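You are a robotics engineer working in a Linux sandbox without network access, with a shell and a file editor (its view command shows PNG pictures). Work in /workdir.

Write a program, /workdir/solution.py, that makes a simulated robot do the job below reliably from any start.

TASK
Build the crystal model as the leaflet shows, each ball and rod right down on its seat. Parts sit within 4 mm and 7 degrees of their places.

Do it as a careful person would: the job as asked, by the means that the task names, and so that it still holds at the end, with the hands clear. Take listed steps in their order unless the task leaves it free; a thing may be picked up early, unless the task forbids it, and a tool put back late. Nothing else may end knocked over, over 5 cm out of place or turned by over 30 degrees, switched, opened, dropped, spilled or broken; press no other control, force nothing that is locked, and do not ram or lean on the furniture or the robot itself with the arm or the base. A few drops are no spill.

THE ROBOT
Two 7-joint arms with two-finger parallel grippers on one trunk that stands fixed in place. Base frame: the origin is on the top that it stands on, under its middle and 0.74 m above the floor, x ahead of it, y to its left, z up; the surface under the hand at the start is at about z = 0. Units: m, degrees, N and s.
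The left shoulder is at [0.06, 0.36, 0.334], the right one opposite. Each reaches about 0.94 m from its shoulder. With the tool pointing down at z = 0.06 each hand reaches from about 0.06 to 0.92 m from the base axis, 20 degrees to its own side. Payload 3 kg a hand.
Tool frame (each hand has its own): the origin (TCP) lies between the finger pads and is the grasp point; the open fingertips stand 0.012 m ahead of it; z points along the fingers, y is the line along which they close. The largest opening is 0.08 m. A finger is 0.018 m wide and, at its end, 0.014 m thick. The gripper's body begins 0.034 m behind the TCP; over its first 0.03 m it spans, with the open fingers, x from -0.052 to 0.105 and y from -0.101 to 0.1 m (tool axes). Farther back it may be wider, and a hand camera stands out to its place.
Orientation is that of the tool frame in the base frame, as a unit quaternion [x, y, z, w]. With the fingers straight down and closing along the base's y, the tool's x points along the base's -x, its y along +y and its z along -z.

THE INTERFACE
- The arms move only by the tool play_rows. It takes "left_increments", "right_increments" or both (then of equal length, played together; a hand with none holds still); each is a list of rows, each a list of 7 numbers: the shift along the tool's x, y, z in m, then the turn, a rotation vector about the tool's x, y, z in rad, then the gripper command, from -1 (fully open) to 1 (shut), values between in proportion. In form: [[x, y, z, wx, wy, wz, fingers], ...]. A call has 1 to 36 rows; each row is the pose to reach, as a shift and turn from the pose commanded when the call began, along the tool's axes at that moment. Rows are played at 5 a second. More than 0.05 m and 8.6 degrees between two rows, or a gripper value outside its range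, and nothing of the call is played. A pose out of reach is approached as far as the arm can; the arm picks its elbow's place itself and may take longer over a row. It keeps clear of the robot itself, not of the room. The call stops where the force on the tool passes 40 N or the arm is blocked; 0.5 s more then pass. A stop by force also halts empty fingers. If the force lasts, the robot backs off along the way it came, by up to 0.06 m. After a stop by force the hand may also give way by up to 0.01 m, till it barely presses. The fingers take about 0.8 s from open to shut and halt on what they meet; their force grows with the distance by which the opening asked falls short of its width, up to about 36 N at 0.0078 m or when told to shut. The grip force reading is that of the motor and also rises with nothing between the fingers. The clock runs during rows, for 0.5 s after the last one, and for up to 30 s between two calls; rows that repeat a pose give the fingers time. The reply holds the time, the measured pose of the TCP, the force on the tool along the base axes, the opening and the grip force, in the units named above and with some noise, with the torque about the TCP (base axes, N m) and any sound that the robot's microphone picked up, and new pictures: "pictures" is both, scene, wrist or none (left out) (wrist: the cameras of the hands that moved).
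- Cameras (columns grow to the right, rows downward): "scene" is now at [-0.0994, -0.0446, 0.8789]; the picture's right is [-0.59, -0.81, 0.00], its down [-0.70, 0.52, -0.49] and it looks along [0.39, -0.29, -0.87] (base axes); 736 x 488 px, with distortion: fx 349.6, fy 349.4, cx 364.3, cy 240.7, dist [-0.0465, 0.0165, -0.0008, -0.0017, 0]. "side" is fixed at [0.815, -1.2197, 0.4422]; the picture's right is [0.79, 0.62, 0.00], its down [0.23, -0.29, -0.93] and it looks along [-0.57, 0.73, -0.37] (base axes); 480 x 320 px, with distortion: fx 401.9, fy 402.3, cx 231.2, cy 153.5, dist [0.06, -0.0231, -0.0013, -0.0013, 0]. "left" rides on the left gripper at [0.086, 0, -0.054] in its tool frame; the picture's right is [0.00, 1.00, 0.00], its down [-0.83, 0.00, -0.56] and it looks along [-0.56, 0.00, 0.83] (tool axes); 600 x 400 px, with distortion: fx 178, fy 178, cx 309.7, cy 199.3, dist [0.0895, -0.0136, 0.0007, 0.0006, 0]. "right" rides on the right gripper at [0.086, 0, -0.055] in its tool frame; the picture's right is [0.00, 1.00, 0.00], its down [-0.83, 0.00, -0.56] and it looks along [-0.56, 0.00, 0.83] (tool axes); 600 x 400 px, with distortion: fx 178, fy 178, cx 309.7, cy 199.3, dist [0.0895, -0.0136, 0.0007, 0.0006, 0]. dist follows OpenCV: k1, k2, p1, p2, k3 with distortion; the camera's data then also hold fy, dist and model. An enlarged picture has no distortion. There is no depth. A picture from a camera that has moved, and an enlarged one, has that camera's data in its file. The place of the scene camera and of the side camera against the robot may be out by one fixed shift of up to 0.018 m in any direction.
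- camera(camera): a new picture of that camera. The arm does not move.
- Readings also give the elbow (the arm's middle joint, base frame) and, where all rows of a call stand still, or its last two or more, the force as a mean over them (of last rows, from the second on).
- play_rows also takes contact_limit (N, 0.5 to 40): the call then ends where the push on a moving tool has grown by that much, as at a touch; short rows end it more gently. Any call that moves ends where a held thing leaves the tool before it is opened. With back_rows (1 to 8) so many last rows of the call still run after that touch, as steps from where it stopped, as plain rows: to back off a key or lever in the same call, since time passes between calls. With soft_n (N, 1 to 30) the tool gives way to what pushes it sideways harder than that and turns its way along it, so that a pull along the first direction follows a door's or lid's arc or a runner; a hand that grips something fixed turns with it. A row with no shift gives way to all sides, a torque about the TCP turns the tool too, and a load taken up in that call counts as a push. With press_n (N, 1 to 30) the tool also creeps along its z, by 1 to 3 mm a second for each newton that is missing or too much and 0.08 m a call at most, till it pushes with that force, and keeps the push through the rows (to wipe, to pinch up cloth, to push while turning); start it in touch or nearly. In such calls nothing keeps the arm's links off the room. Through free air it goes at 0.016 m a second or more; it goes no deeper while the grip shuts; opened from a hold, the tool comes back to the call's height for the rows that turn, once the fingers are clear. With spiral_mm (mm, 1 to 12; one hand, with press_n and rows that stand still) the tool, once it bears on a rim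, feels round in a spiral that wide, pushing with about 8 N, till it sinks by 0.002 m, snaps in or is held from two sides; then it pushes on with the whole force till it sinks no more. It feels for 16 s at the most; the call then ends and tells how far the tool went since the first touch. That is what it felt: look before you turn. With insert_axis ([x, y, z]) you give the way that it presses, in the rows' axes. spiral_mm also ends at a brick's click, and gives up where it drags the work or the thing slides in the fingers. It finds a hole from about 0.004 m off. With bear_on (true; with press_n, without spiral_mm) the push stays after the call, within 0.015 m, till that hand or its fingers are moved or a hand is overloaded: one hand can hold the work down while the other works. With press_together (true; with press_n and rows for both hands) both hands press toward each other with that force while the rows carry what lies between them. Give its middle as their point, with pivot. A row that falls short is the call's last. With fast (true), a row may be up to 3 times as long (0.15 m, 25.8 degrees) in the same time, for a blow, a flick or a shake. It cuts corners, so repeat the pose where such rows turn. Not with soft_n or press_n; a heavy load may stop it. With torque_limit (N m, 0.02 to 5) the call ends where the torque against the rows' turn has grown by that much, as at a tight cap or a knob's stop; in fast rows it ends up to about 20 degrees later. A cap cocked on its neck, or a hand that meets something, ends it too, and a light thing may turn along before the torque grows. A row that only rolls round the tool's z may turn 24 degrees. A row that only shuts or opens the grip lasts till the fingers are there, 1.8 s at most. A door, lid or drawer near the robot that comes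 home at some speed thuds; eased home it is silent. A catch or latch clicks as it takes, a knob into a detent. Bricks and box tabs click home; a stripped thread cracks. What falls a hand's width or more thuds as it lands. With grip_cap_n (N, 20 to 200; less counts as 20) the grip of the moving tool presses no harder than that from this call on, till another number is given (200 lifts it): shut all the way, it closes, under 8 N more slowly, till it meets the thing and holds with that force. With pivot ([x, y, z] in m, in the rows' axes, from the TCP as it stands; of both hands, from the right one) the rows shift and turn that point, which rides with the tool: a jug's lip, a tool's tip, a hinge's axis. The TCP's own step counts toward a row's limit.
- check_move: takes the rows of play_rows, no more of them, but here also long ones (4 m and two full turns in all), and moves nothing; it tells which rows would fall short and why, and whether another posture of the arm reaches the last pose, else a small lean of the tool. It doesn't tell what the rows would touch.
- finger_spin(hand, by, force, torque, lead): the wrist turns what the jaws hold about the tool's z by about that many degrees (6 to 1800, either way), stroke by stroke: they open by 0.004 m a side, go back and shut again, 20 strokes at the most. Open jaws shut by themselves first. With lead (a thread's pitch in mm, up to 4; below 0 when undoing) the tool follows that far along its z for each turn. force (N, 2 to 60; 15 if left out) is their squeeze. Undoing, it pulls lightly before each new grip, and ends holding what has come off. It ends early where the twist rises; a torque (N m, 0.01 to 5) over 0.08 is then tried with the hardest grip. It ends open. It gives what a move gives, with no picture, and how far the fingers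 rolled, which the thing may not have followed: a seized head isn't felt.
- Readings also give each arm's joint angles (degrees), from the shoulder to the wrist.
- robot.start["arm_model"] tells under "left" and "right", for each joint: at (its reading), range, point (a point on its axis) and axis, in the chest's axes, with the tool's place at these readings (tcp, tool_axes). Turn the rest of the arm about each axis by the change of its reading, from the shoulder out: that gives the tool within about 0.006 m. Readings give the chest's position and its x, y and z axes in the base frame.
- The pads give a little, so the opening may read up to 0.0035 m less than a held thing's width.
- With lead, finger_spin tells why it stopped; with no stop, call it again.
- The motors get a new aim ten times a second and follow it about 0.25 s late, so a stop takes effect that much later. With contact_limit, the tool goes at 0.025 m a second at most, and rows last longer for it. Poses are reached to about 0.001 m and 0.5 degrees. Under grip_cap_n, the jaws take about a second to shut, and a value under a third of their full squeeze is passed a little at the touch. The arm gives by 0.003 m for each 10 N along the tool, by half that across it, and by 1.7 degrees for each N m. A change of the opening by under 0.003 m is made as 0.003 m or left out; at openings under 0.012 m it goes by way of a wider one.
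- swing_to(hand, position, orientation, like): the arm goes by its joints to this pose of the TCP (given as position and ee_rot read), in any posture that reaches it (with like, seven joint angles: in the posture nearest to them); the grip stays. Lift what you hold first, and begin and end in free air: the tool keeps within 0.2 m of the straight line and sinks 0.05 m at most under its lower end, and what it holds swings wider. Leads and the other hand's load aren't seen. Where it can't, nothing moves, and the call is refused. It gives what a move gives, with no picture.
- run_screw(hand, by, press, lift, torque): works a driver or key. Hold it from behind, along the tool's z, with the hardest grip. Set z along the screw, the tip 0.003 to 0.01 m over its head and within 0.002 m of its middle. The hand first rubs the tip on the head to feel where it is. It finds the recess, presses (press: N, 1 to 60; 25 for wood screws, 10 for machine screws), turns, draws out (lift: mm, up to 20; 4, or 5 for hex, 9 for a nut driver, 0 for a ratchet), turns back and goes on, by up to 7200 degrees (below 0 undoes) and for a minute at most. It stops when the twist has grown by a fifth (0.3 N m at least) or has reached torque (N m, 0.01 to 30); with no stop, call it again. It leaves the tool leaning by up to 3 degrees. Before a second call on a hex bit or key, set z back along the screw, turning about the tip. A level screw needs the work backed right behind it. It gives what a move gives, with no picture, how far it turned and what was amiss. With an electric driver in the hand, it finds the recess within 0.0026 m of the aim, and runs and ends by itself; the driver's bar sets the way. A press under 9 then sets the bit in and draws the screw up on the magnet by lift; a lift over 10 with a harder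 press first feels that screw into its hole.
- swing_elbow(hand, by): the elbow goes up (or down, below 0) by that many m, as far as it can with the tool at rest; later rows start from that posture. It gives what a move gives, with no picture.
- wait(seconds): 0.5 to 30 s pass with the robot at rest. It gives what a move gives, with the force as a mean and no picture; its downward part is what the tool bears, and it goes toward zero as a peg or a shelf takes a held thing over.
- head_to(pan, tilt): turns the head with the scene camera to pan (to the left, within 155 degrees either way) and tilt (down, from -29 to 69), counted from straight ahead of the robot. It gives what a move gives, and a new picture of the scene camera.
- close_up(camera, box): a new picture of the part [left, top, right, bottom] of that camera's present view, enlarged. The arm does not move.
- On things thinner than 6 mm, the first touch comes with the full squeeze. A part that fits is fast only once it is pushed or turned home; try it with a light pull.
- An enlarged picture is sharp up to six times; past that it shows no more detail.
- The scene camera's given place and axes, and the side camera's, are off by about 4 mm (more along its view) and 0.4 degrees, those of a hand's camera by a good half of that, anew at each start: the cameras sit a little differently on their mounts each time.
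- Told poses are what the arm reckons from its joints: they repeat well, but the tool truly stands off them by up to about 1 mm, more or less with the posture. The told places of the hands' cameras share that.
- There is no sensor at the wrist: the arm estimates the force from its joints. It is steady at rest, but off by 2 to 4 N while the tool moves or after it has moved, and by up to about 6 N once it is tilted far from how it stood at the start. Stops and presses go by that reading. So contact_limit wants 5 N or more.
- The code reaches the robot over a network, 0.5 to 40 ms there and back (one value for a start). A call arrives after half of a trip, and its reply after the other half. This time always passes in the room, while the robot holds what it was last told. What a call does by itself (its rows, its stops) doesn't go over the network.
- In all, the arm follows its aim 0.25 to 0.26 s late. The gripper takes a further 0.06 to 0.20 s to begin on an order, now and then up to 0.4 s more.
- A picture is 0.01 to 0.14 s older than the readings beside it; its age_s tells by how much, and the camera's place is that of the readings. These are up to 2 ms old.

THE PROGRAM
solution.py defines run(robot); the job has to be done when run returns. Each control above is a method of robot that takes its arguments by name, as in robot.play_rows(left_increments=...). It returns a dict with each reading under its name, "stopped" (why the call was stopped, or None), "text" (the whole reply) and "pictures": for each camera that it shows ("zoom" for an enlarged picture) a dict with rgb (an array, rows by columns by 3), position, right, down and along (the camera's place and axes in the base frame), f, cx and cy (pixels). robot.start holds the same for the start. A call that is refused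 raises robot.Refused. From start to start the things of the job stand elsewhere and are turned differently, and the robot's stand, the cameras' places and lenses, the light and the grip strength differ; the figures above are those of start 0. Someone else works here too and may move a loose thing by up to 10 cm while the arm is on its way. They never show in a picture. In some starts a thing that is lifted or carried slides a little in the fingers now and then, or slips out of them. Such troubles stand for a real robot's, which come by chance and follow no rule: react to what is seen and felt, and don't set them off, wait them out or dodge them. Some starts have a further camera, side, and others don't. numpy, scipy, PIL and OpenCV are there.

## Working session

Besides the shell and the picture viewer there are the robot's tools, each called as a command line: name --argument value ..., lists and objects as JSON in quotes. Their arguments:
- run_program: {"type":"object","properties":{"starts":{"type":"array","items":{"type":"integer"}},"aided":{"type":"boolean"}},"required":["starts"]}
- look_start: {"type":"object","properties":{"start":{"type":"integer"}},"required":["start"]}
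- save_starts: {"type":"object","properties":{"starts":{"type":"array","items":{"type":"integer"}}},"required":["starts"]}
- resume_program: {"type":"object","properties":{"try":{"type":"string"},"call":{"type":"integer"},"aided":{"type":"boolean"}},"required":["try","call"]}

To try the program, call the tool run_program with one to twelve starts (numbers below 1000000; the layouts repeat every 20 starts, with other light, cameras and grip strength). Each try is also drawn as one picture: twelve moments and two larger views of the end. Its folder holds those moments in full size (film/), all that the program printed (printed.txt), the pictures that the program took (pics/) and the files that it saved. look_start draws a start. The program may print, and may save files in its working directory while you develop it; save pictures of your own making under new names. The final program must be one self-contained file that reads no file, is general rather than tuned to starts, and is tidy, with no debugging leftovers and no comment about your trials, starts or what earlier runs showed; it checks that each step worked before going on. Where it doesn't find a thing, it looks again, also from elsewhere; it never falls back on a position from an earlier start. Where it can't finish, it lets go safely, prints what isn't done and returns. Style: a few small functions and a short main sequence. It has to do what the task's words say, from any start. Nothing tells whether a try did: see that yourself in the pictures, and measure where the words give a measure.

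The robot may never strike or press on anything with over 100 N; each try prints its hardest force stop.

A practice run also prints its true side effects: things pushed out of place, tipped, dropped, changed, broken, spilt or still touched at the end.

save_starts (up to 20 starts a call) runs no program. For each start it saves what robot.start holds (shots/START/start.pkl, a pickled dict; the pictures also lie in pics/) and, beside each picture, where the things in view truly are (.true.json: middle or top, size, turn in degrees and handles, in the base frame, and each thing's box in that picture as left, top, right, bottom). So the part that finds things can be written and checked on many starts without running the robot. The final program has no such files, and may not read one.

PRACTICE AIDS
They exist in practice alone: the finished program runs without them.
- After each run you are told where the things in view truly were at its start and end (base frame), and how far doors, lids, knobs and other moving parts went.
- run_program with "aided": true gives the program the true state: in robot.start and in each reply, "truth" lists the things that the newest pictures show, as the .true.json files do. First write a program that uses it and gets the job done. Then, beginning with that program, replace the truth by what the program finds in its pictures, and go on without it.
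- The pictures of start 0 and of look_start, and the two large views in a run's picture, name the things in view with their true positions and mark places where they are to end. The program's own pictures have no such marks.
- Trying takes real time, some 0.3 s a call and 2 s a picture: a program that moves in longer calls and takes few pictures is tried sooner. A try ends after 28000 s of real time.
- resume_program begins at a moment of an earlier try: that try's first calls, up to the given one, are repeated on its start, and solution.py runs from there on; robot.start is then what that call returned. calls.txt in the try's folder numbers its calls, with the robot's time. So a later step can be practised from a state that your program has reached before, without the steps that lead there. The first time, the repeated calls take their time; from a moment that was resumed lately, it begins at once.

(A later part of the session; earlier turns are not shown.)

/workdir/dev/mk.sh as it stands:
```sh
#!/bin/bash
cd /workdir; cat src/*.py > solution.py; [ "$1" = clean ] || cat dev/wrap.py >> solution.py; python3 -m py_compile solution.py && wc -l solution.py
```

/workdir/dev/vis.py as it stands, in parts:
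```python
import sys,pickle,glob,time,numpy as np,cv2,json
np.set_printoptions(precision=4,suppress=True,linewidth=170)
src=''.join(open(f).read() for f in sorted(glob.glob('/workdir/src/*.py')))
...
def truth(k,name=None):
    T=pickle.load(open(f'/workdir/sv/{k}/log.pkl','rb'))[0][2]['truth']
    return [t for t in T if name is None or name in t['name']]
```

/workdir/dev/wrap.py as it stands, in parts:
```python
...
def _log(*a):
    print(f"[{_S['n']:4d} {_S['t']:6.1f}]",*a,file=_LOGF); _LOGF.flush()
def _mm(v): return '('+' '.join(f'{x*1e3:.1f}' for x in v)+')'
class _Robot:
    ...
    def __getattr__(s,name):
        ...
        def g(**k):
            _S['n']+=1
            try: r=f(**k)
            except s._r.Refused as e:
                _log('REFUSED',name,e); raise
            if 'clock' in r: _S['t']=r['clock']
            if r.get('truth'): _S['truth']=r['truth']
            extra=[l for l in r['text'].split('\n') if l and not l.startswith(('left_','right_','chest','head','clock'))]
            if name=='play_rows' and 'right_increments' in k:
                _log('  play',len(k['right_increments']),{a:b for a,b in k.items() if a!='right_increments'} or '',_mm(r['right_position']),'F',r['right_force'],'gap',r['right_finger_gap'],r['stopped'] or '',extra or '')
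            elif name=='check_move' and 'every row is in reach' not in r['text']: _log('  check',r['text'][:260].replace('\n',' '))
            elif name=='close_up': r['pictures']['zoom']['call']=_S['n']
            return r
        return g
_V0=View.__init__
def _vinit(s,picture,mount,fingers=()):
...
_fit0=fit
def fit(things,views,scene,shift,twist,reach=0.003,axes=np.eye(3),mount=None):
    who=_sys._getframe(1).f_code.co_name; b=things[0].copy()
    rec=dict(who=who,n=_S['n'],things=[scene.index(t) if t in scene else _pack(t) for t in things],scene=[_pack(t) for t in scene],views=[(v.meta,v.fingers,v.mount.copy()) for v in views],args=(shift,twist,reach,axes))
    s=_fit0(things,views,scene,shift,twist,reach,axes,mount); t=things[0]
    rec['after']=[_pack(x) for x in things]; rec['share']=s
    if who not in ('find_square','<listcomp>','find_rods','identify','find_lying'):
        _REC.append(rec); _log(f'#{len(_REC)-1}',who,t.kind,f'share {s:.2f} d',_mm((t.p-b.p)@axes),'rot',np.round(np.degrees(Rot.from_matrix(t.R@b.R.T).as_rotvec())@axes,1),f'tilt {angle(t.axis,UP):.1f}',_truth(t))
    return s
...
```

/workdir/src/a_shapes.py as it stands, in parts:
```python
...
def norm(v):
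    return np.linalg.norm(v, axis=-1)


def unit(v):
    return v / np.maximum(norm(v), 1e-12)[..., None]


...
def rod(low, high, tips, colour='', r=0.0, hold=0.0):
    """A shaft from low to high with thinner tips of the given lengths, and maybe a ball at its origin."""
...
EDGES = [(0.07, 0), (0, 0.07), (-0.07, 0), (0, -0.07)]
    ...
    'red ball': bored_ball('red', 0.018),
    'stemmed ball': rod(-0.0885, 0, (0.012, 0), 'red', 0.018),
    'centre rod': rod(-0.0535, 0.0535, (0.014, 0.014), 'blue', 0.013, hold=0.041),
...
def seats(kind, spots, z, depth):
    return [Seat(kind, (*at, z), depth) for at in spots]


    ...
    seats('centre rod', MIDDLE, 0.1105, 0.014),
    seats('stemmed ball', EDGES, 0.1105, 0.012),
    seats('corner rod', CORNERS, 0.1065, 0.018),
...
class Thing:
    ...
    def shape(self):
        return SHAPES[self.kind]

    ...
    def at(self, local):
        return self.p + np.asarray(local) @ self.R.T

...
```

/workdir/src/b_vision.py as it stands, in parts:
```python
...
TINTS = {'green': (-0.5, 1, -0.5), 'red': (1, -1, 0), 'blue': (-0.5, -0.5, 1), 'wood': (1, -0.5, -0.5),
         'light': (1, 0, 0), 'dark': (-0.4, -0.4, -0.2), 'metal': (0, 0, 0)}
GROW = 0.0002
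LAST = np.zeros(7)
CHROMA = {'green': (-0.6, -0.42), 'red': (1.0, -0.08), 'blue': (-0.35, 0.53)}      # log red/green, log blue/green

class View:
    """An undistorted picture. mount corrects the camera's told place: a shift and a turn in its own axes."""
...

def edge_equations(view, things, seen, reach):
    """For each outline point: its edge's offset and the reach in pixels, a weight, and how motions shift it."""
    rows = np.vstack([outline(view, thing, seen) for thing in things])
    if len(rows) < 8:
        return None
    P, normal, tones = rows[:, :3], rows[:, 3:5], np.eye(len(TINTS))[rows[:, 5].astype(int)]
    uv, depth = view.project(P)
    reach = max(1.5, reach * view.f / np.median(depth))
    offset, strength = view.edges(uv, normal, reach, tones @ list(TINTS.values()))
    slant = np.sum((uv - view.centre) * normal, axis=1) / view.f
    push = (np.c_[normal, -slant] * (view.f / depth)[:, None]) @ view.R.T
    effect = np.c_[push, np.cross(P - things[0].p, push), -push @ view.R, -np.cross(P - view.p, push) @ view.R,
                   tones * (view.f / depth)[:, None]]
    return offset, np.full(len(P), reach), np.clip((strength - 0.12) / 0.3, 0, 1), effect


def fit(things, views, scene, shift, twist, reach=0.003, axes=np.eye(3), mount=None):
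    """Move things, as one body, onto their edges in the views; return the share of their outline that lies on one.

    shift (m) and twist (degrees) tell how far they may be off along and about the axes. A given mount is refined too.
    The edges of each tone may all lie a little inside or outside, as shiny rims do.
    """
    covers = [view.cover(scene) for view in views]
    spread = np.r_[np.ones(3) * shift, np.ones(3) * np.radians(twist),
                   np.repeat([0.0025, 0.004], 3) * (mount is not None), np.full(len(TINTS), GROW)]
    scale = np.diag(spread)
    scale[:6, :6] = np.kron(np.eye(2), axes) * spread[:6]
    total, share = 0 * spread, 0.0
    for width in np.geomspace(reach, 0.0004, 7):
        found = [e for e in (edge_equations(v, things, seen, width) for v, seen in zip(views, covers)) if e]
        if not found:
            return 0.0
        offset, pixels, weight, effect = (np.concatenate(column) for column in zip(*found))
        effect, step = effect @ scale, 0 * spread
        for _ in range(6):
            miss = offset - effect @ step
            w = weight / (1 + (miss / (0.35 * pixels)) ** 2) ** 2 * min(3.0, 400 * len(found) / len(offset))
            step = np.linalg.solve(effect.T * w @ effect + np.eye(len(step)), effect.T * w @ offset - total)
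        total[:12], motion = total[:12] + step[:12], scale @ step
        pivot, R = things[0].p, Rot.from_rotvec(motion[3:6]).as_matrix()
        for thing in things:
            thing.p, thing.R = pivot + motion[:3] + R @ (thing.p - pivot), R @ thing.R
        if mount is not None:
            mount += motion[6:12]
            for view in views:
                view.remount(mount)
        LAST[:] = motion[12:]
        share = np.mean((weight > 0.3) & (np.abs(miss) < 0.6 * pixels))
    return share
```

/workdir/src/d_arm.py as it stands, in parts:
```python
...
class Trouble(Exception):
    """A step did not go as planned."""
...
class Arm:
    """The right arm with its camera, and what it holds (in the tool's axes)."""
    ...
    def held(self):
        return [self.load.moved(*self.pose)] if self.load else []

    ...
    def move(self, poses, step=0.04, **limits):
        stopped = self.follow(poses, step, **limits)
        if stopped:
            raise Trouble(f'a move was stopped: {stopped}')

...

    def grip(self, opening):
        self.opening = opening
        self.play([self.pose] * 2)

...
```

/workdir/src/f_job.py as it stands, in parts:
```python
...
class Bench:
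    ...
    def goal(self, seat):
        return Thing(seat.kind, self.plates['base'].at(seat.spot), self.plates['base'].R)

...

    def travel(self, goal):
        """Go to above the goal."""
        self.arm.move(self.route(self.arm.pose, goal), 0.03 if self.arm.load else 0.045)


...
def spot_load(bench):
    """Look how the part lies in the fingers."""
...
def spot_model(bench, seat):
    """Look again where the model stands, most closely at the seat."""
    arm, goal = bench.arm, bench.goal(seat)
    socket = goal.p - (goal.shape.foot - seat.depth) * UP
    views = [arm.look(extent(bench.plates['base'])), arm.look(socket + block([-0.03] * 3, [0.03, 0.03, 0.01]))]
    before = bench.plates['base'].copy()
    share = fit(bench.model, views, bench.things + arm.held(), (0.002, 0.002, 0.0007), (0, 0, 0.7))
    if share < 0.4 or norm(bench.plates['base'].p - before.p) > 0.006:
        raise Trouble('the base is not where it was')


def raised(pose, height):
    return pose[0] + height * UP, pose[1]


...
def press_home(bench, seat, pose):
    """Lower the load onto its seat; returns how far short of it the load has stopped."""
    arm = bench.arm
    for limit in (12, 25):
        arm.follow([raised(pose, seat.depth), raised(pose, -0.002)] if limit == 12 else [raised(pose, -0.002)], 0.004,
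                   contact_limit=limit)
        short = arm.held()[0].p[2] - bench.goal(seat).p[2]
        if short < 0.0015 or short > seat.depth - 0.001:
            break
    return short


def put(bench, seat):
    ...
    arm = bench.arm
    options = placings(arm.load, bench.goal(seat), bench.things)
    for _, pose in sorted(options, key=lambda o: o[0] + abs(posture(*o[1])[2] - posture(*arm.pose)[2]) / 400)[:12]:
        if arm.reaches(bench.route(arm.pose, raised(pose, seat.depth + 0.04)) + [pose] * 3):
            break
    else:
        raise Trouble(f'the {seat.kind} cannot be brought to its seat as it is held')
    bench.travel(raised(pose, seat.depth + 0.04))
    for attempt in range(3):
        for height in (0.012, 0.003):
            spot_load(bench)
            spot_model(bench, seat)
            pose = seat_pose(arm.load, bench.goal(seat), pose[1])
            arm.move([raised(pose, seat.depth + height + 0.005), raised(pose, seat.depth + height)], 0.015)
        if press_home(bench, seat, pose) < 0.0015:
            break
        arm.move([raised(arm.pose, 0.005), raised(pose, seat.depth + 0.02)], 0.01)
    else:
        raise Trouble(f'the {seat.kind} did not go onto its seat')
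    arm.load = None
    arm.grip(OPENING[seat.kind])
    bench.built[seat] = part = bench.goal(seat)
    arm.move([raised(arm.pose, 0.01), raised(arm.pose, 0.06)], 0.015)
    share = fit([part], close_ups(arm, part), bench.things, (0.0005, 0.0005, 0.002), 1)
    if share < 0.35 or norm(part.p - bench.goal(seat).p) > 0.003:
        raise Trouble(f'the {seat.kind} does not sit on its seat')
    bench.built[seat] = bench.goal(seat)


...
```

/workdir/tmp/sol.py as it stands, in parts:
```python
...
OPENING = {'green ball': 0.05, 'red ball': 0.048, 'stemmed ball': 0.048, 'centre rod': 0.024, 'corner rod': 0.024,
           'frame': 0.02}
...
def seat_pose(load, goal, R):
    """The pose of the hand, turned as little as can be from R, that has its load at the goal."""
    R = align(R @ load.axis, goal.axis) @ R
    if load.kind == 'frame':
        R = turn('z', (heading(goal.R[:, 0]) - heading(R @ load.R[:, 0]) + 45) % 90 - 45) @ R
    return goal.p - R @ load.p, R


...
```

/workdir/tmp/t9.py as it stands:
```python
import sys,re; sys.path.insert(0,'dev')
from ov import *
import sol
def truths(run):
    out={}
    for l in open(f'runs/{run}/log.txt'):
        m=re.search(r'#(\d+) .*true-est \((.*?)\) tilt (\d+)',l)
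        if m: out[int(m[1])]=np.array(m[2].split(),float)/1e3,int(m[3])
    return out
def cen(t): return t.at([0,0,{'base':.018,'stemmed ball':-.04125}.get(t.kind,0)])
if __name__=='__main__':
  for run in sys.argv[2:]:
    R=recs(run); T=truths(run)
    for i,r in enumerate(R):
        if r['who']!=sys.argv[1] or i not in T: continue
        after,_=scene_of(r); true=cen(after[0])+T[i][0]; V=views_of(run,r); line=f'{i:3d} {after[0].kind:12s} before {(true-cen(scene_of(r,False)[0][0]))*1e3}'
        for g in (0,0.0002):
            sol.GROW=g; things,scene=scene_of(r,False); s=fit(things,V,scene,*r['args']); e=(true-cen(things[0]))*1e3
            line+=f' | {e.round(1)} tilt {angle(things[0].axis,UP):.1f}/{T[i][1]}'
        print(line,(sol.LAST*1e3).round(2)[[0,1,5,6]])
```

```bash
cd /workdir; sed -i 's/precision=4/precision=1/' dev/vis.py; python3 tmp/t9.py spot_load 013_start5 013_start13 | grep -v "green\|red ball";  python3 tmp/t9.py spot_model 013_start5 013_start13 | cut -c1-150 | awk 'NR%2==0';  sed -i 's/precision=1/precision=4/' dev/vis.py
```

```text
 40 stemmed ball before [-0.4 -0.1 -0.6] | [-0.2  0.8 -1.5] tilt 1.5/0 | [-0.2  2.7 -1.2] tilt 0.6/0 [ 0.  -0.3  0.  -0.1]
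 42 stemmed ball before [ 0.1  0.3 -0.7] | [ 0.1  0.3 -0.7] tilt 0.3/2 | [0.1 1.6 0. ] tilt 2.3/2 [ 0.  -0.1  0.  -0. ]
 44 stemmed ball before [ 0.2  0.9 -1.2] | [ 0.4  0.6 -1.1] tilt 0.2/2 | [ 0.4  1.8 -0.4] tilt 2.2/2 [ 0.  -0.2  0.  -0. ]
 46 stemmed ball before [ 0.2  0.4 -0.7] | [ 0.1  0.6 -0.8] tilt 0.1/1 | [ 0.1  2.2 -0.1] tilt 2.3/1 [ 0.  -0.1  0.  -0. ]
 48 stemmed ball before [ 0.8  1.2 -0.6] | [ 0.7  1.1 -0.9] tilt 0.2/1 | [ 0.7  2.2 -0.2] tilt 2.0/1 [ 0.  -0.2  0.  -0. ]
 50 stemmed ball before [ 0.1  1.1 -1.7] | [ 0.3  1.  -1.2] tilt 0.3/1 | [ 0.3  2.  -0.5] tilt 1.9/1 [ 0.  -0.2  0.  -0. ]
 46 stemmed ball before [-1.4 -0.  -0.1] | [-0.6 -0.1 -1.1] tilt 0.8/0 | [-0.3  0.1 -1.4] tilt 0.7/0 [ 0.  -0.1  0.  -0. ]
 48 stemmed ball before [ 0.3  0.1 -0.7] | [ 0.5  0.1 -0.6] tilt 0.3/1 | [ 1.1  0.5 -1.2] tilt 0.1/1 [ 0.  -0.2  0.  -0.1]
 53 stemmed ball before [-0.4 -0.6  0.7] | [ 0.  -0.2 -0.4] tilt 1.3/1 | [ 0.4  0.  -0.8] tilt 1.1/1 [ 0.  -0.1  0.  -0. ]
 55 stemmed ball before [-0.7 -0.5 -0.6] | [-0.7 -0.6 -0.9] tilt 0.2/1 | [-0.1 -0.2 -1.5] tilt 0.5/1 [ 0.  -0.2  0.  -0.1]
 77 corner rod   before [-0.1 -0.3 -0.8] | [ 0.  -0.8 -0.7] tilt 0.4/0 | [ 0.6 -0.6 -1.7] tilt 0.5/0 [ 0.   0.   0.  -0.1]
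 79 corner rod   before [ 0.1 -0.6 -1.2] | [ 0.1 -0.3 -1.4] tilt 0.1/0 | [-0.  -0.3 -1.2] tilt 0.1/0 [0. 0. 0. 0.]
 83 corner rod   before [-1.4 -0.3  1. ] | [ 0.  -1.1 -1.3] tilt 0.5/1 | [ 0.1 -1.1 -1.5] tilt 0.6/1 [ 0.  0.  0. -0.]
 85 corner rod   before [ 0.5 -1.  -1. ] | [ 0.3 -0.6 -1.1] tilt 0.2/0 | [-0.7 -0.3  0.4] tilt 0.6/0 [0.  0.  0.  0.1]
 89 frame        before [ 1.7 -0.5 -0.6] | [-0.1 -0.3  1.3] tilt 0.8/1 | [ 0.9 -0.8 -1.2] tilt 0.6/1 [ 0.   0.  -0.2  0. ]
 91 frame        before [-0.4 -0.4  1.4] | [-0.4 -0.7  1.1] tilt 0.1/1 | [ 0.7 -1.2 -1.4] tilt 1.1/1 [ 0.   0.  -0.2  0. ]
  7 base         before [ 0.4 -0.7  0.1] | [ 1.3 -0.6 -1.3] tilt 0.0/0 | [-0.6 -0.6  0.2] tilt 0.0/0 [ 0.   0.  -0.1  0.1]
 13 base         before [ 0.5 -0.9  0.3] | [ 0.4 -0.9  0.5] tilt 0.0/0 | [ 0.4 -0.9  0.6] tilt 0.0/0 [-0.1  0.  -0.1  0.2]
 19 base         before [ 0.9 -0.2  0.2] | [ 0.7 -0.1  0.2] tilt 0.0/0 | [ 0.8 -0.   0.1] tilt 0.0/0 [-0.   0.  -0.1  0.1]
 25 base         before [1.6 0.5 0.1] | [1.2 0.3 0.3] tilt 0.0/0 | [1.1 0.2 0.4] tilt 0.0/0 [-0.  -0.2 -0.1  0.1]
 31 base         before [ 0.9 -0.5  0.2] | [ 1.2 -0.3  0. ] tilt 0.0/0 | [ 1.1 -0.2 -0.1] tilt 0.0/0 [-0.1 -0.1 -0.2  0. ]
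 37 base         before [ 0.1 -0.6  0.4] | [ 0.3 -1.   0.3] tilt 0.0/0 | [ 0.3 -1.   0. ] tilt 0.0/0 [-0.1 -0.1 -0.2  0. ]
 43 base         before [1.3 0.  0.5] | [0.3 0.6 0.4] tilt 0.0/0 | [ 0.5  0.9 -0.3] tilt 0.0/0 [-0.1  0.   0.1 -0.1]
 47 base         before [0.3 0.5 0.4] | [0.3 0.5 0.4] tilt 0.0/0 | [ 0.5  0.8 -0.3] tilt 0.0/0 [-0.1  0.  -0.  -0.1]
 51 base         before [ 0.3  0.4 -0.1] | [0.4 0.7 0.4] tilt 0.0/0 | [ 0.5  0.9 -0.2] tilt 0.0/0 [-0.1  0.1 -0.  -0.1]
  7 base         before [ 0.7 -0.3 -0.5] | [ 1.1 -0.4 -0.6] tilt 0.0/0 | [ 1.1 -0.4 -0.6] tilt 0.0/0 [ 0.   0.  -0.2  0.1]
 13 base         before [ 0.7 -0.6 -0.2] | [ 0.9 -0.8 -0.1] tilt 0.0/0 | [ 1.1 -0.8 -0.4] tilt 0.0/0 [-0.1  0.  -0.2  0.2]
 19 base         before [ 0.9  0.3 -0.2] | [ 1.5  0.1 -0.4] tilt 0.0/0 | [ 1.3  0.3 -0.5] tilt 0.0/0 [ 0.1  0.  -0.1  0.2]
 25 base         before [ 1.2 -0.   0.2] | [ 1.5 -0.2 -0.3] tilt 0.0/0 | [ 1.2 -0.7 -1.7] tilt 0.0/0 [ 0.  -0.4 -0.1  0.1]
 31 base         before [ 1.2 -0.3 -0. ] | [ 1.6 -0.4 -0.2] tilt 0.0/0 | [ 1.5 -0.2 -0.3] tilt 0.0/0 [-0.   0.  -0.1  0.2]
 37 base         before [ 0.5 -0.3 -0.4] | [ 0.6 -0.1 -0.5] tilt 0.0/0 | [ 0.7 -0.2 -0.7] tilt 0.0/0 [-0.2 -0.2 -0.2  0. ]
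 43 base         before [ 0.5 -0.3 -0. ] | [ 0.8 -0.8 -0.8] tilt 0.0/0 | [ 1.  -0.9 -0.8] tilt 0.0/0 [-0.1 -0.1 -0.2  0. ]
 49 base         before [ 0.3  0.  -1.1] | [ 1.5  0.3 -2. ] tilt 0.0/0 | [ 1.2  0.1 -1.5] tilt 0.0/0 [-0.1 -0.2 -0.1 -0. ]
 56 base         before [ 0.6 -0.7  0.1] | [ 1.2 -0.4 -1. ] tilt 0.0/0 | [ 0.9 -0.2 -1. ] tilt 0.0/0 [-0.1 -0.2 -0.2 -0.1]
 62 base         before [ 0.8 -0.2 -0.3] | [ 0.8 -0.3 -1.3] tilt 0.0/0 | [ 1.  -0.5 -0.9] tilt 0.0/0 [-0.1 -0.1 -0.1  0. ]
 68 base         before [ 0.3 -0.1 -1.5] | [ 0.9 -0.1 -2. ] tilt 0.0/0 | [ 1.1 -0.6 -1.3] tilt 0.0/0 [-0.1 -0.2 -0.  -0.1]
 74 base         before [ 0.7 -0.7 -0.6] | [ 0.3 -0.6 -0.7] tilt 0.0/0 | [ 0.9 -0.4 -1. ] tilt 0.0/0 [-0.1 -0.3 -0.  -0.1]
 80 base         before [ 0.4 -0.1 -0.6] | [ 0.5 -0.1 -0.8] tilt 0.0/0 | [ 0.6 -0.2 -1.5] tilt 0.0/0 [-0.2 -0.2 -0.1 -0.1]
 86 base         before [ 0.9 -0.9 -0.2] | [ 0.7 -0.4 -0.2] tilt 0.0/0 | [ 0.7 -0.3 -0.7] tilt 0.0/0 [-0.1 -0.1 -0.1  0. ]
 92 base         before [-0.1  0.1 -0.7] | [ 0.7 -0.6 -0.7] tilt 0.0/0 | [ 0.7 -0.6 -1.4] tilt 0.0/0 [-0.1 -0.2  0.  -0.1]
 98 base         before [ 0.8  0.1 -0.5] | [ 0.8 -0.1 -0.8] tilt 0.0/0 | [ 0.8 -0.2 -0.9] tilt 0.0/0 [ 0.1 -0.2  0.  -0.1]
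104 base         before [ 0.4 -0.7 -0.1] | [ 0.3 -1.   0. ] tilt 0.0/0 | [ 0.6 -1.1 -0.2] tilt 0.0/0 [-0.1 -0.2 -0.3 -0.1]
110 base         before [ 0.7 -0.2 -0.5] | [ 1.  -0.2 -0.5] tilt 0.0/0 | [ 0.9 -0.2 -0.6] tilt 0.0/0 [ 0.  -0.1 -0.1 -0.1]
116 base         before [ 0.8 -0.  -0.3] | [ 1.   0.1 -0.1] tilt 0.0/0 | [ 0.9  0.  -0.4] tilt 0.0/0 [-0.1 -0.1 -0.2 -0. ]
122 base         before [ 0.9 -0.5 -0.5] | [ 1.1 -0.8 -0.4] tilt 0.0/0 | [ 0.9 -0.8 -0.7] tilt 0.0/0 [-0.1 -0.1 -0.3 -0. ]
```

```bash
cd /workdir; python3 - <<'EOF'
import sys; sys.path.insert(0,'dev')
from vis import *
import collections
C=collections.Counter()
for k in range(20):
    for t in truth(k):
        if t['tilt']==0: C[(t['name'],tuple(t['size']),t['centre'][2],tuple(t['foot_top_z']))]+=1
for k,v in sorted(C.items()): print(k,v)
EOF
ls runs/013_start13 runs/013_start13/film; grep -rn "" runs/013_start13/*.json 2>/dev/null | head -5 | cut -c1-600
```

```text
('corner rod', (0.01, 0.01, 0.135), 0.075, (0.007, 0.142)) 40
('crystal model base', (0.2, 0.2, 0.036), 0.018, (0.0, 0.036)) 20
('green ball', (0.038, 0.038, 0.033), 0.017, (0.0, 0.033)) 1
('green ball', (0.038, 0.038, 0.033), 0.025, (0.008, 0.041)) 158
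('red ball', (0.036, 0.036, 0.033), 0.025, (0.008, 0.041)) 40
('square frame', (0.159, 0.159, 0.008), 0.021, (0.017, 0.025)) 20
('stemmed red ball', (0.036, 0.036, 0.119), 0.06, (0.0, 0.119)) 1
('stemmed red ball', (0.036, 0.036, 0.119), 0.073, (0.013, 0.132)) 39
runs/013_start13:
calls.txt
film
film.png
log.txt
pics
printed.txt
rec.pkl
solution.py

runs/013_start13/film:
00_0s.png
01_25s.png
02_59s.png
03_84s.png
04_108s.png
05_136s.png
06_187s.png
07_232s.png
08_297s.png
09_368s.png
10_483s.png
11_594s.png
```

```bash
cd /workdir; python3 - <<'EOF'
import re
s=open('src/a_shapes.py').read()
s=s.replace("rod(-0.0885, 0,","rod(-0.089, 0,").replace("seats('stemmed ball', EDGES, 0.1105,","seats('stemmed ball', EDGES, 0.111,")
open('src/a_shapes.py','w').write(s)

s=open('src/b_vision.py').read()
s=s.replace("GROW = 0.0002\nLAST = np.zeros(7)\n","").replace("        LAST[:] = motion[12:]\n","").replace("np.full(len(TINTS), GROW)","np.full(len(TINTS), 0.00015)")
s=s.replace("def edge_equations(view, things, seen, reach):","def edge_equations(view, things, seen, reach, near):")
s=s.replace("""    if len(rows) < 8:
        return None""","""    if near is not None:
        rows = rows[norm(rows[:, :3] - near) < 0.026]
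    if len(rows) < 8:
        return None""")
s=s.replace("axes=np.eye(3), mount=None):","axes=np.eye(3), mount=None, near=None):")
s=s.replace("edge_equations(v, things, seen, width) for","edge_equations(v, things, seen, width, near) for")
s=s.replace("    The edges of each tone may all lie a little inside or outside, as shiny rims do.\n","    Where near is given, only the outline close to that point counts. The edges of each tone may all lie a little\n    inside or outside, as shiny rims do.\n")
open('src/b_vision.py','w').write(s)

s=open('src/f_job.py').read()
s=s.replace("""    share = fit(bench.model, views, bench.things + arm.held(), (0.002, 0.002, 0.0007), (0, 0, 0.7))
    if share < 0.4 or norm(bench.plates['base'].p - before.p) > 0.006:
        raise Trouble('the base is not where it was')
""","""    share = fit(bench.model, views, bench.things + arm.held(), (0.002, 0.002, 0.0007), (0, 0, 0.7))
    if share < 0.4 or norm(bench.plates['base'].p - before.p) > 0.006:
        raise Trouble('the base is not where it was')
    if goal.shape.stems or goal.shape.hold:
        fit(bench.model, views[1:], bench.things + arm.held(), (0.001, 0.001, 0), 0, 0.0015, near=socket)
""")
old=s[s.index("    for attempt in range(3):"):s.index("    arm.load = None\n    arm.grip(OPENING")]
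new='''    side = 1
    for nudge in (0, 0.0015, -0.0015, 0.003, -0.003):
        for height in (0.012, 0.003):
            spot_load(bench)
            spot_model(bench, seat)
            p, R = seat_pose(arm.load, bench.goal(seat), pose[1])
            pose = p + side * nudge * unit(R @ arm.eye.p * [1, 1, 0]), R
            arm.move([raised(pose, seat.depth + height + 0.005), raised(pose, seat.depth + height)], 0.015)
        short = press_home(bench, seat, pose)
        if short < 0.002:
            break
        if not nudge and short < seat.depth:
            side = -1
        arm.move([raised(arm.pose, 0.005), raised(pose, seat.depth + 0.02)], 0.01)
    else:
        raise Trouble(f'the {seat.kind} did not go onto its seat')
'''
s=s.replace(old,new)
s=s.replace("if short < 0.0015 or short > seat.depth - 0.001:","if short < 0.002 or short > seat.depth - 0.001:")
s=s.replace("norm(part.p - bench.goal(seat).p) > 0.003","norm(part.p - bench.goal(seat).p) > 0.004")
s=s.replace("""    def travel(self, goal):
        \"\"\"Go to above the goal.\"\"\"
""","""    def travel(self, goal):
        \"\"\"Go to above the goal.\"\"\"
        self.arm.raise_elbow()
""")
open('src/f_job.py','w').write(s)

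s=open('src/d_arm.py').read()
s=s.replace("""    def grip(self, opening):""","""    def raise_elbow(self):
        \"\"\"Bring the elbow back over the arm when it has drifted aside.\"\"\"
        if abs(self.state['right_joint angles'][2]) > 40:
            try:
                self.state = self.robot.swing_elbow(hand='right', by=0.2)
            except self.robot.Refused:
                pass

    def grip(self, opening):""")
open('src/d_arm.py','w').write(s)

s=open('dev/wrap.py').read()
old=s[s.index("            extra=[l for"):s.index("            elif name=='check_move'")]
new='''            extra=[l[:160] for l in r['text'].split('\\n') if l and not l.startswith(('left_','right_','chest','head','clock','right joints allow','stopped in'))]
            if name in ('swing_elbow','swing_to') or name=='play_rows' and 'right_increments' in k:
                err=''
                if 'goal' in _S:
                    (p,R),ld=_S.pop('goal'); p1,R1=np.array(r['right_position']),Rot.from_quat(r['right_ee_rot']).as_matrix(); tip=ld.at([0,0,-ld.shape.foot]) if ld else np.zeros(3)
                    err='err '+_mm(p1-p)+(' tip '+_mm(p1+R1@tip-p-R@tip) if ld else '')
                _log('  play' if name=='play_rows' else '  '+name,len(k.get('right_increments',())),k.get('contact_limit',''),_mm(r['right_position']),err,'F',r['right_force'],'gap',r['right_finger_gap'],'q',np.round(r['right_joint angles']).astype(int),'elb',np.round(r['right_elbow'],2),(r['stopped'] or '')[:70],extra or '')
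'''
s=s.replace(old,new)
s=s.replace("_V0=View.__init__","_P0=Arm.play\ndef _play(s,poses,**k):\n    _S['goal']=poses[-1],s.load; return _P0(s,poses,**k)\nArm.play=_play\n_V0=View.__init__")
s=s.replace("def fit(things,views,scene,shift,twist,reach=0.003,axes=np.eye(3),mount=None):","def fit(things,views,scene,shift,twist,reach=0.003,axes=np.eye(3),mount=None,near=None):").replace("s=_fit0(things,views,scene,shift,twist,reach,axes,mount)","s=_fit0(things,views,scene,shift,twist,reach,axes,mount,near)").replace("args=(shift,twist,reach,axes)","args=(shift,twist,reach,axes,None,near)").replace("who,t.kind,f'share","who+'*'*(near is not None),t.kind,f'share").replace("-.04125","-.0415")
open('dev/wrap.py','w').write(s)
EOF
sed -i 's/-.04125/-.0415/' tmp/t9.py; dev/mk.sh
```

```text
1170 solution.py
```

run_program --starts '[5,18,6,7,11,17]' --aided true

```text
start 5: the program ran to its end; ended at 601 s after 560 calls; force stops 0; side effects: none; picture: runs/014_start5/film.png
truly, at the start (base frame, m): crystal model base middle [0.306, -0.491, 0.018], turned 90.0 degrees; green ball middle [0.457, -0.879, 0.025], turned 91.0 degrees; green ball middle [0.456, -0.825, 0.025], turned 91.0 degrees; green ball middle [0.453, -0.717, 0.025], turned 91.0 degrees; green ball middle [0.452, -0.663, 0.025], turned 91.0 degrees; green ball middle [0.402, -0.88, 0.025], turned 91.0 degrees; green ball middle [0.4, -0.772, 0.025], turned 91.0 degrees; green ball middle [0.398, -0.718, 0.025], turned 91.0 degrees; green ball middle [0.397, -0.664, 0.025], turned 91.0 degrees; red ball middle [0.455, -0.771, 0.025], turned 91.0 degrees; red ball middle [0.401, -0.826, 0.025], turned 91.0 degrees; square frame middle [0.282, -0.775, 0.021], turned 91.0 degrees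; stemmed red ball middle [0.385, -0.32, 0.073], turned 90.0 degrees; corner rod middle [0.265, -0.32, 0.075], turned 90.0 degrees; stemmed red ball middle [0.385, -0.26, 0.073], turned 90.0 degrees; corner rod middle [0.265, -0.26, 0.075], turned 90.0 degrees
truly, at the end (base frame, m): crystal model base middle [0.306, -0.491, 0.018], turned 91.0 degrees; green ball middle [0.378, -0.56, 0.18], turned 136.0 degrees; green ball middle [0.237, -0.562, 0.181], turned 107.0 degrees; green ball middle [0.376, -0.42, 0.18], turned 121.0 degrees; green ball middle [0.235, -0.422, 0.18], turned 76.0 degrees; green ball middle [0.375, -0.42, 0.041], turned 137.0 degrees; green ball middle [0.235, -0.422, 0.041], turned 105.0 degrees; green ball middle [0.237, -0.562, 0.041], turned 105.0 degrees; green ball middle [0.377, -0.561, 0.041], turned 106.0 degrees; red ball middle [0.306, -0.491, 0.181], turned 107.0 degrees; red ball middle [0.306, -0.491, 0.041], turned 76.0 degrees; square frame middle [0.306, -0.491, 0.16], turned -179.0 degrees; stemmed red ball middle [0.236, -0.492, 0.069], turned 60.0 degrees; corner rod middle [0.377, -0.561, 0.107], turned 45.0 degrees; stemmed red ball middle [0.376, -0.49, 0.069], turned 45.0 degrees; corner rod middle [0.375, -0.42, 0.107], turned 60.0 degrees

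start 18: the program ran to its end; ended at 606 s after 566 calls; force stops 0; side effects: none; picture: runs/014_start18/film.png
truly, at the start (base frame, m): crystal model base middle [0.398, -0.54, 0.018], turned 88.0 degrees; green ball middle [0.495, -0.917, 0.025], turned 93.0 degrees; green ball middle [0.492, -0.863, 0.025], turned 93.0 degrees; green ball middle [0.486, -0.755, 0.025], turned 93.0 degrees; green ball middle [0.483, -0.701, 0.025], turned 93.0 degrees; green ball middle [0.44, -0.92, 0.025], turned 93.0 degrees; green ball middle [0.434, -0.812, 0.025], turned 93.0 degrees; green ball middle [0.431, -0.758, 0.025], turned 93.0 degrees; green ball middle [0.428, -0.705, 0.025], turned 93.0 degrees; red ball middle [0.489, -0.809, 0.025], turned 93.0 degrees; red ball middle [0.437, -0.866, 0.025], turned 93.0 degrees; square frame middle [0.316, -0.819, 0.021], turned 93.0 degrees; stemmed red ball middle [0.414, -0.374, 0.073], turned 87.0 degrees; corner rod middle [0.294, -0.369, 0.075], turned 87.0 degrees; stemmed red ball middle [0.417, -0.315, 0.073], turned 87.0 degrees; corner rod middle [0.297, -0.309, 0.075], turned 87.0 degrees
truly, at the end (base frame, m): crystal model base middle [0.398, -0.54, 0.018], turned 88.0 degrees; green ball middle [0.466, -0.612, 0.181], turned 93.0 degrees; green ball middle [0.326, -0.608, 0.18], turned 108.0 degrees; green ball middle [0.33, -0.468, 0.18], turned 109.0 degrees; green ball middle [0.47, -0.472, 0.181], turned 138.0 degrees; green ball middle [0.47, -0.472, 0.041], turned 153.0 degrees; green ball middle [0.33, -0.468, 0.041], turned 118.0 degrees; green ball middle [0.326, -0.608, 0.041], turned 90.0 degrees; green ball middle [0.466, -0.612, 0.041], turned 109.0 degrees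; red ball middle [0.398, -0.54, 0.181], turned 108.0 degrees; red ball middle [0.398, -0.54, 0.041], turned 107.0 degrees; square frame middle [0.398, -0.54, 0.16], turned 178.0 degrees; stemmed red ball middle [0.328, -0.538, 0.069], turned 57.0 degrees; corner rod middle [0.466, -0.612, 0.107], turned 56.0 degrees; stemmed red ball middle [0.396, -0.61, 0.069], turned 72.0 degrees; corner rod middle [0.47, -0.472, 0.107], turned 59.0 degrees

start 6: the program ran to its end; ended at 776 s after 719 calls; force stops 0; side effects: cell frame is still touched; picture: runs/014_start6/film.png
truly, at the start (base frame, m): crystal model base middle [0.326, -0.485, 0.018], turned -82.0 degrees; green ball middle [0.424, -0.874, 0.025], turned 94.0 degrees; green ball middle [0.42, -0.82, 0.025], turned 94.0 degrees; green ball middle [0.413, -0.713, 0.025], turned 94.0 degrees; green ball middle [0.41, -0.659, 0.025], turned 94.0 degrees; green ball middle [0.369, -0.878, 0.025], turned 94.0 degrees; green ball middle [0.362, -0.77, 0.025], turned 94.0 degrees; green ball middle [0.359, -0.716, 0.025], turned 94.0 degrees; green ball middle [0.355, -0.662, 0.025], turned 94.0 degrees; red ball middle [0.417, -0.766, 0.025], turned 94.0 degrees; red ball middle [0.365, -0.824, 0.025], turned 94.0 degrees; square frame middle [0.244, -0.777, 0.021], turned 94.0 degrees; stemmed red ball middle [0.385, -0.32, 0.073], turned 90.0 degrees; corner rod middle [0.265, -0.32, 0.075], turned 90.0 degrees; stemmed red ball middle [0.385, -0.26, 0.073], turned 90.0 degrees; corner rod middle [0.265, -0.26, 0.075], turned 90.0 degrees
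truly, at the end (base frame, m): crystal model base middle [0.326, -0.485, 0.018], turned -82.0 degrees; green ball middle [0.424, -0.874, 0.025], turned 94.0 degrees; green ball middle [0.42, -0.82, 0.025], turned 94.0 degrees; green ball middle [0.406, -0.545, 0.041], turned 110.0 degrees; green ball middle [0.41, -0.658, 0.025], turned 94.0 degrees; green ball middle [0.381, -0.878, 0.027], turned 96.0 degrees; green ball middle [0.247, -0.426, 0.041], turned 108.0 degrees; green ball middle [0.266, -0.565, 0.041], turned 91.0 degrees; green ball middle [0.386, -0.406, 0.041], turned 136.0 degrees; red ball middle [0.417, -0.766, 0.025], turned 94.0 degrees; red ball middle [0.326, -0.485, 0.041], turned 123.0 degrees; square frame middle [0.371, -1.019, 0.438], turned 180.0 degrees; stemmed red ball middle [0.257, -0.496, 0.069], turned 60.0 degrees; corner rod middle [0.247, -0.426, 0.107], turned 61.0 degrees; stemmed red ball middle [0.316, -0.416, 0.069], turned 60.0 degrees; corner rod middle [0.406, -0.545, 0.107], turned 31.0 degrees
the green ball slipped out of the fingers
the stemmed ball slipped out of the fingers
the stemmed ball did not go onto its seat
the stemmed ball did not go onto its seat
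the stemmed ball does not sit on its seat
a move was stopped: out of reach

start 7: the program crashed; ended at 147 s after 92 calls; force stops 0; side effects: none; picture: runs/014_start7/film.png
truly, at the start (base frame, m): crystal model base middle [0.317, -0.527, 0.018], turned 177.0 degrees; green ball middle [0.496, -0.934, 0.025], turned 89.0 degrees; green ball middle [0.497, -0.88, 0.025], turned 89.0 degrees; green ball middle [0.5, -0.772, 0.025], turned 89.0 degrees; green ball middle [0.501, -0.718, 0.025], turned 89.0 degrees; green ball middle [0.441, -0.933, 0.025], turned 89.0 degrees; green ball middle [0.444, -0.825, 0.025], turned 89.0 degrees; green ball middle [0.445, -0.771, 0.025], turned 89.0 degrees; green ball middle [0.446, -0.717, 0.025], turned 89.0 degrees; red ball middle [0.499, -0.826, 0.025], turned 89.0 degrees; red ball middle [0.442, -0.879, 0.025], turned 89.0 degrees; square frame middle [0.326, -0.822, 0.021], turned 89.0 degrees; stemmed red ball middle [0.435, -0.37, 0.073], turned 90.0 degrees; corner rod middle [0.315, -0.37, 0.075], turned 90.0 degrees; stemmed red ball middle [0.435, -0.31, 0.073], turned 90.0 degrees; corner rod middle [0.315, -0.31, 0.075], turned 90.0 degrees
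truly, at the end (base frame, m): crystal model base middle [0.317, -0.527, 0.018], turned 177.0 degrees; green ball middle [0.496, -0.934, 0.025], turned 89.0 degrees; green ball middle [0.497, -0.88, 0.025], turned 89.0 degrees; green ball middle [0.5, -0.772, 0.025], turned 89.0 degrees; green ball middle [0.501, -0.718, 0.025], turned 89.0 degrees; green ball middle [0.441, -0.933, 0.025], turned 89.0 degrees; green ball middle [0.444, -0.825, 0.025], turned 89.0 degrees; green ball middle [0.445, -0.771, 0.025], turned 89.0 degrees; green ball middle [0.446, -0.717, 0.025], turned 89.0 degrees; red ball middle [0.499, -0.826, 0.025], turned 89.0 degrees; red ball middle [0.442, -0.879, 0.025], turned 89.0 degrees; square frame middle [0.326, -0.822, 0.021], turned 89.0 degrees; stemmed red ball middle [0.435, -0.37, 0.073], turned 90.0 degrees; corner rod middle [0.315, -0.37, 0.075], turned 90.0 degrees; stemmed red ball middle [0.435, -0.31, 0.073], turned 90.0 degrees; corner rod middle [0.315, -0.31, 0.075], turned 90.0 degrees
no green ball can be brought to its seat
no green ball can be brought to its seat
no green ball can be brought to its seat
no green ball can be brought to its seat
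Traceback (most recent call last):
  File "solution.py", line 1087, in run
    take(bench, seat)
    ~~~~^^^^^^^^^^^^^
  File "solution.py", line 1151, in g
    try: r=f(*a,**k)
           ~^^^^^^^^
  File "solution.py", line 997, in take
    raise Trouble(f'no {seat.kind} can be brought to its seat')
<run_path>.Trouble: no green ball can be brought to its seat

During handling of the above exception, another exception occurred:

Traceback (most recent call last):
  File "solution.py", line 1167, in run
    try: _run0(_Robot(robot))
         ~~~~~^^^^^^^^^^^^^^^
  File "solution.py", line 1093, in run
    survey(bench)
    ~~~~~~^^^^^^^
  File "solution.py", line 927, in survey
    views = overview(bench)
  File "solution.py", line 854, in overview
    bench.travel((np.array([x, y, 0.45]) - R @ arm.eye.p, R))
    ~~~~~~~~~~~~^^^^^^^^^^^^^^^^^^^^^^^^^^^^^^^^^^^^^^^^^^^^^
  File "solution.py", line 845, in travel
    self.arm.move(self.route(self.arm.pose, goal), 0.03 if self.arm.load else 0.045)
    ~~~~~~~~~~~~~^^^^^^^^^^^^^^^^^^^^^^^^^^^^^^^^^^^^^^^^^^^^^^^^^^^^^^^^^^^^^^^^^^^
  File "solution.py", line 644, in move
    raise Trouble(f'a move was stopped: {stopped}')
<run_path>.Trouble: a move was stopped: out of reach

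start 11: the program ran to its end; ended at 567 s after 492 calls; force stops 2, the hardest at 44 N; side effects: cell rod0 is still touched; picture: runs/014_start11/film.png
truly, at the start (base frame, m): crystal model base middle [0.313, -0.564, 0.018], turned 89.0 degrees; green ball middle [0.461, -0.936, 0.025], turned 89.0 degrees; green ball middle [0.462, -0.882, 0.025], turned 89.0 degrees; green ball middle [0.464, -0.774, 0.025], turned 89.0 degrees; green ball middle [0.465, -0.72, 0.025], turned 89.0 degrees; green ball middle [0.406, -0.935, 0.025], turned 89.0 degrees; green ball middle [0.408, -0.827, 0.025], turned 89.0 degrees; green ball middle [0.409, -0.773, 0.025], turned 89.0 degrees; green ball middle [0.41, -0.719, 0.025], turned 89.0 degrees; red ball middle [0.463, -0.828, 0.025], turned 89.0 degrees; red ball middle [0.407, -0.881, 0.025], turned 89.0 degrees; square frame middle [0.29, -0.825, 0.021], turned 89.0 degrees; stemmed red ball middle [0.435, -0.368, 0.073], turned 91.0 degrees; corner rod middle [0.315, -0.37, 0.075], turned 91.0 degrees; stemmed red ball middle [0.434, -0.308, 0.073], turned 91.0 degrees; corner rod middle [0.314, -0.31, 0.075], turned 91.0 degrees
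truly, at the end (base frame, m): crystal model base middle [0.313, -0.564, 0.018], turned 89.0 degrees; green ball middle [0.461, -0.936, 0.025], turned 89.0 degrees; green ball middle [0.462, -0.882, 0.025], turned 89.0 degrees; green ball middle [0.464, -0.774, 0.025], turned 89.0 degrees; green ball middle [0.465, -0.72, 0.025], turned 89.0 degrees; green ball middle [0.242, -0.633, 0.041], turned 89.0 degrees; green ball middle [0.244, -0.493, 0.041], turned 105.0 degrees; green ball middle [0.384, -0.495, 0.041], turned 118.0 degrees; green ball middle [0.382, -0.636, 0.041], turned 89.0 degrees; red ball middle [0.463, -0.828, 0.025], turned 89.0 degrees; red ball middle [0.313, -0.565, 0.041], turned 105.0 degrees; square frame middle [0.29, -0.825, 0.021], turned 89.0 degrees; stemmed red ball middle [0.312, -0.635, 0.069], turned 61.0 degrees; corner rod middle [0.377, -0.948, 0.385], turned 105.0 degrees; stemmed red ball middle [0.383, -0.566, 0.069], turned 60.0 degrees; corner rod middle [0.314, -0.31, 0.075], turned 91.0 degrees
the centre rod does not sit on its seat
a move was stopped: out of reach
a move was stopped: stopped in row 3 (right hand): the force on the tool passed its limit at 40 N (the readings are from after the stop); the commanded pose is now the measured one
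the corner rod was not made out in the fingers
a move was stopped: stopped in row 19 (right hand): the force on the tool passed its limit at 44 N (the readings are from after the stop); the commanded pose is now the measured one
the corner rod was not made out in the fingers

start 17: the program ran to its end; ended at 588 s after 592 calls; force stops 0; side effects: none; picture: runs/014_start17/film.png
truly, at the start (base frame, m): crystal model base middle [0.328, -0.499, 0.018], turned -102.0 degrees; green ball middle [0.445, -0.883, 0.025], turned 90.0 degrees; green ball middle [0.445, -0.829, 0.025], turned 90.0 degrees; green ball middle [0.445, -0.721, 0.025], turned 90.0 degrees; green ball middle [0.445, -0.667, 0.025], turned 90.0 degrees; green ball middle [0.39, -0.883, 0.025], turned 90.0 degrees; green ball middle [0.39, -0.775, 0.025], turned 90.0 degrees; green ball middle [0.39, -0.721, 0.025], turned 90.0 degrees; green ball middle [0.39, -0.667, 0.025], turned 90.0 degrees; red ball middle [0.445, -0.775, 0.025], turned 90.0 degrees; red ball middle [0.39, -0.829, 0.025], turned 90.0 degrees; square frame middle [0.272, -0.775, 0.021], turned 90.0 degrees; stemmed red ball middle [0.373, -0.32, 0.073], turned 88.0 degrees; corner rod middle [0.253, -0.316, 0.075], turned 88.0 degrees; stemmed red ball middle [0.375, -0.26, 0.073], turned 88.0 degrees; corner rod middle [0.255, -0.256, 0.075], turned 88.0 degrees
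truly, at the end (base frame, m): crystal model base middle [0.328, -0.499, 0.018], turned -102.0 degrees; green ball middle [0.411, -0.444, 0.181], turned -180.0 degrees; green ball middle [0.383, -0.583, 0.181], turned 120.0 degrees; green ball middle [0.274, -0.417, 0.18], turned 166.0 degrees; green ball middle [0.245, -0.554, 0.18], turned 75.0 degrees; green ball middle [0.383, -0.582, 0.041], turned 120.0 degrees; green ball middle [0.274, -0.417, 0.041], turned 108.0 degrees; green ball middle [0.245, -0.554, 0.041], turned 90.0 degrees; green ball middle [0.41, -0.445, 0.041], turned 120.0 degrees; red ball middle [0.328, -0.499, 0.181], turned 120.0 degrees; red ball middle [0.328, -0.499, 0.041], turned 120.0 degrees; square frame middle [0.328, -0.499, 0.16], turned 168.0 degrees; stemmed red ball middle [0.259, -0.485, 0.069], turned 58.0 degrees; corner rod middle [0.383, -0.582, 0.107], turned 43.0 degrees; stemmed red ball middle [0.342, -0.431, 0.069], turned 57.0 degrees; corner rod middle [0.41, -0.444, 0.107], turned 44.0 degrees
```

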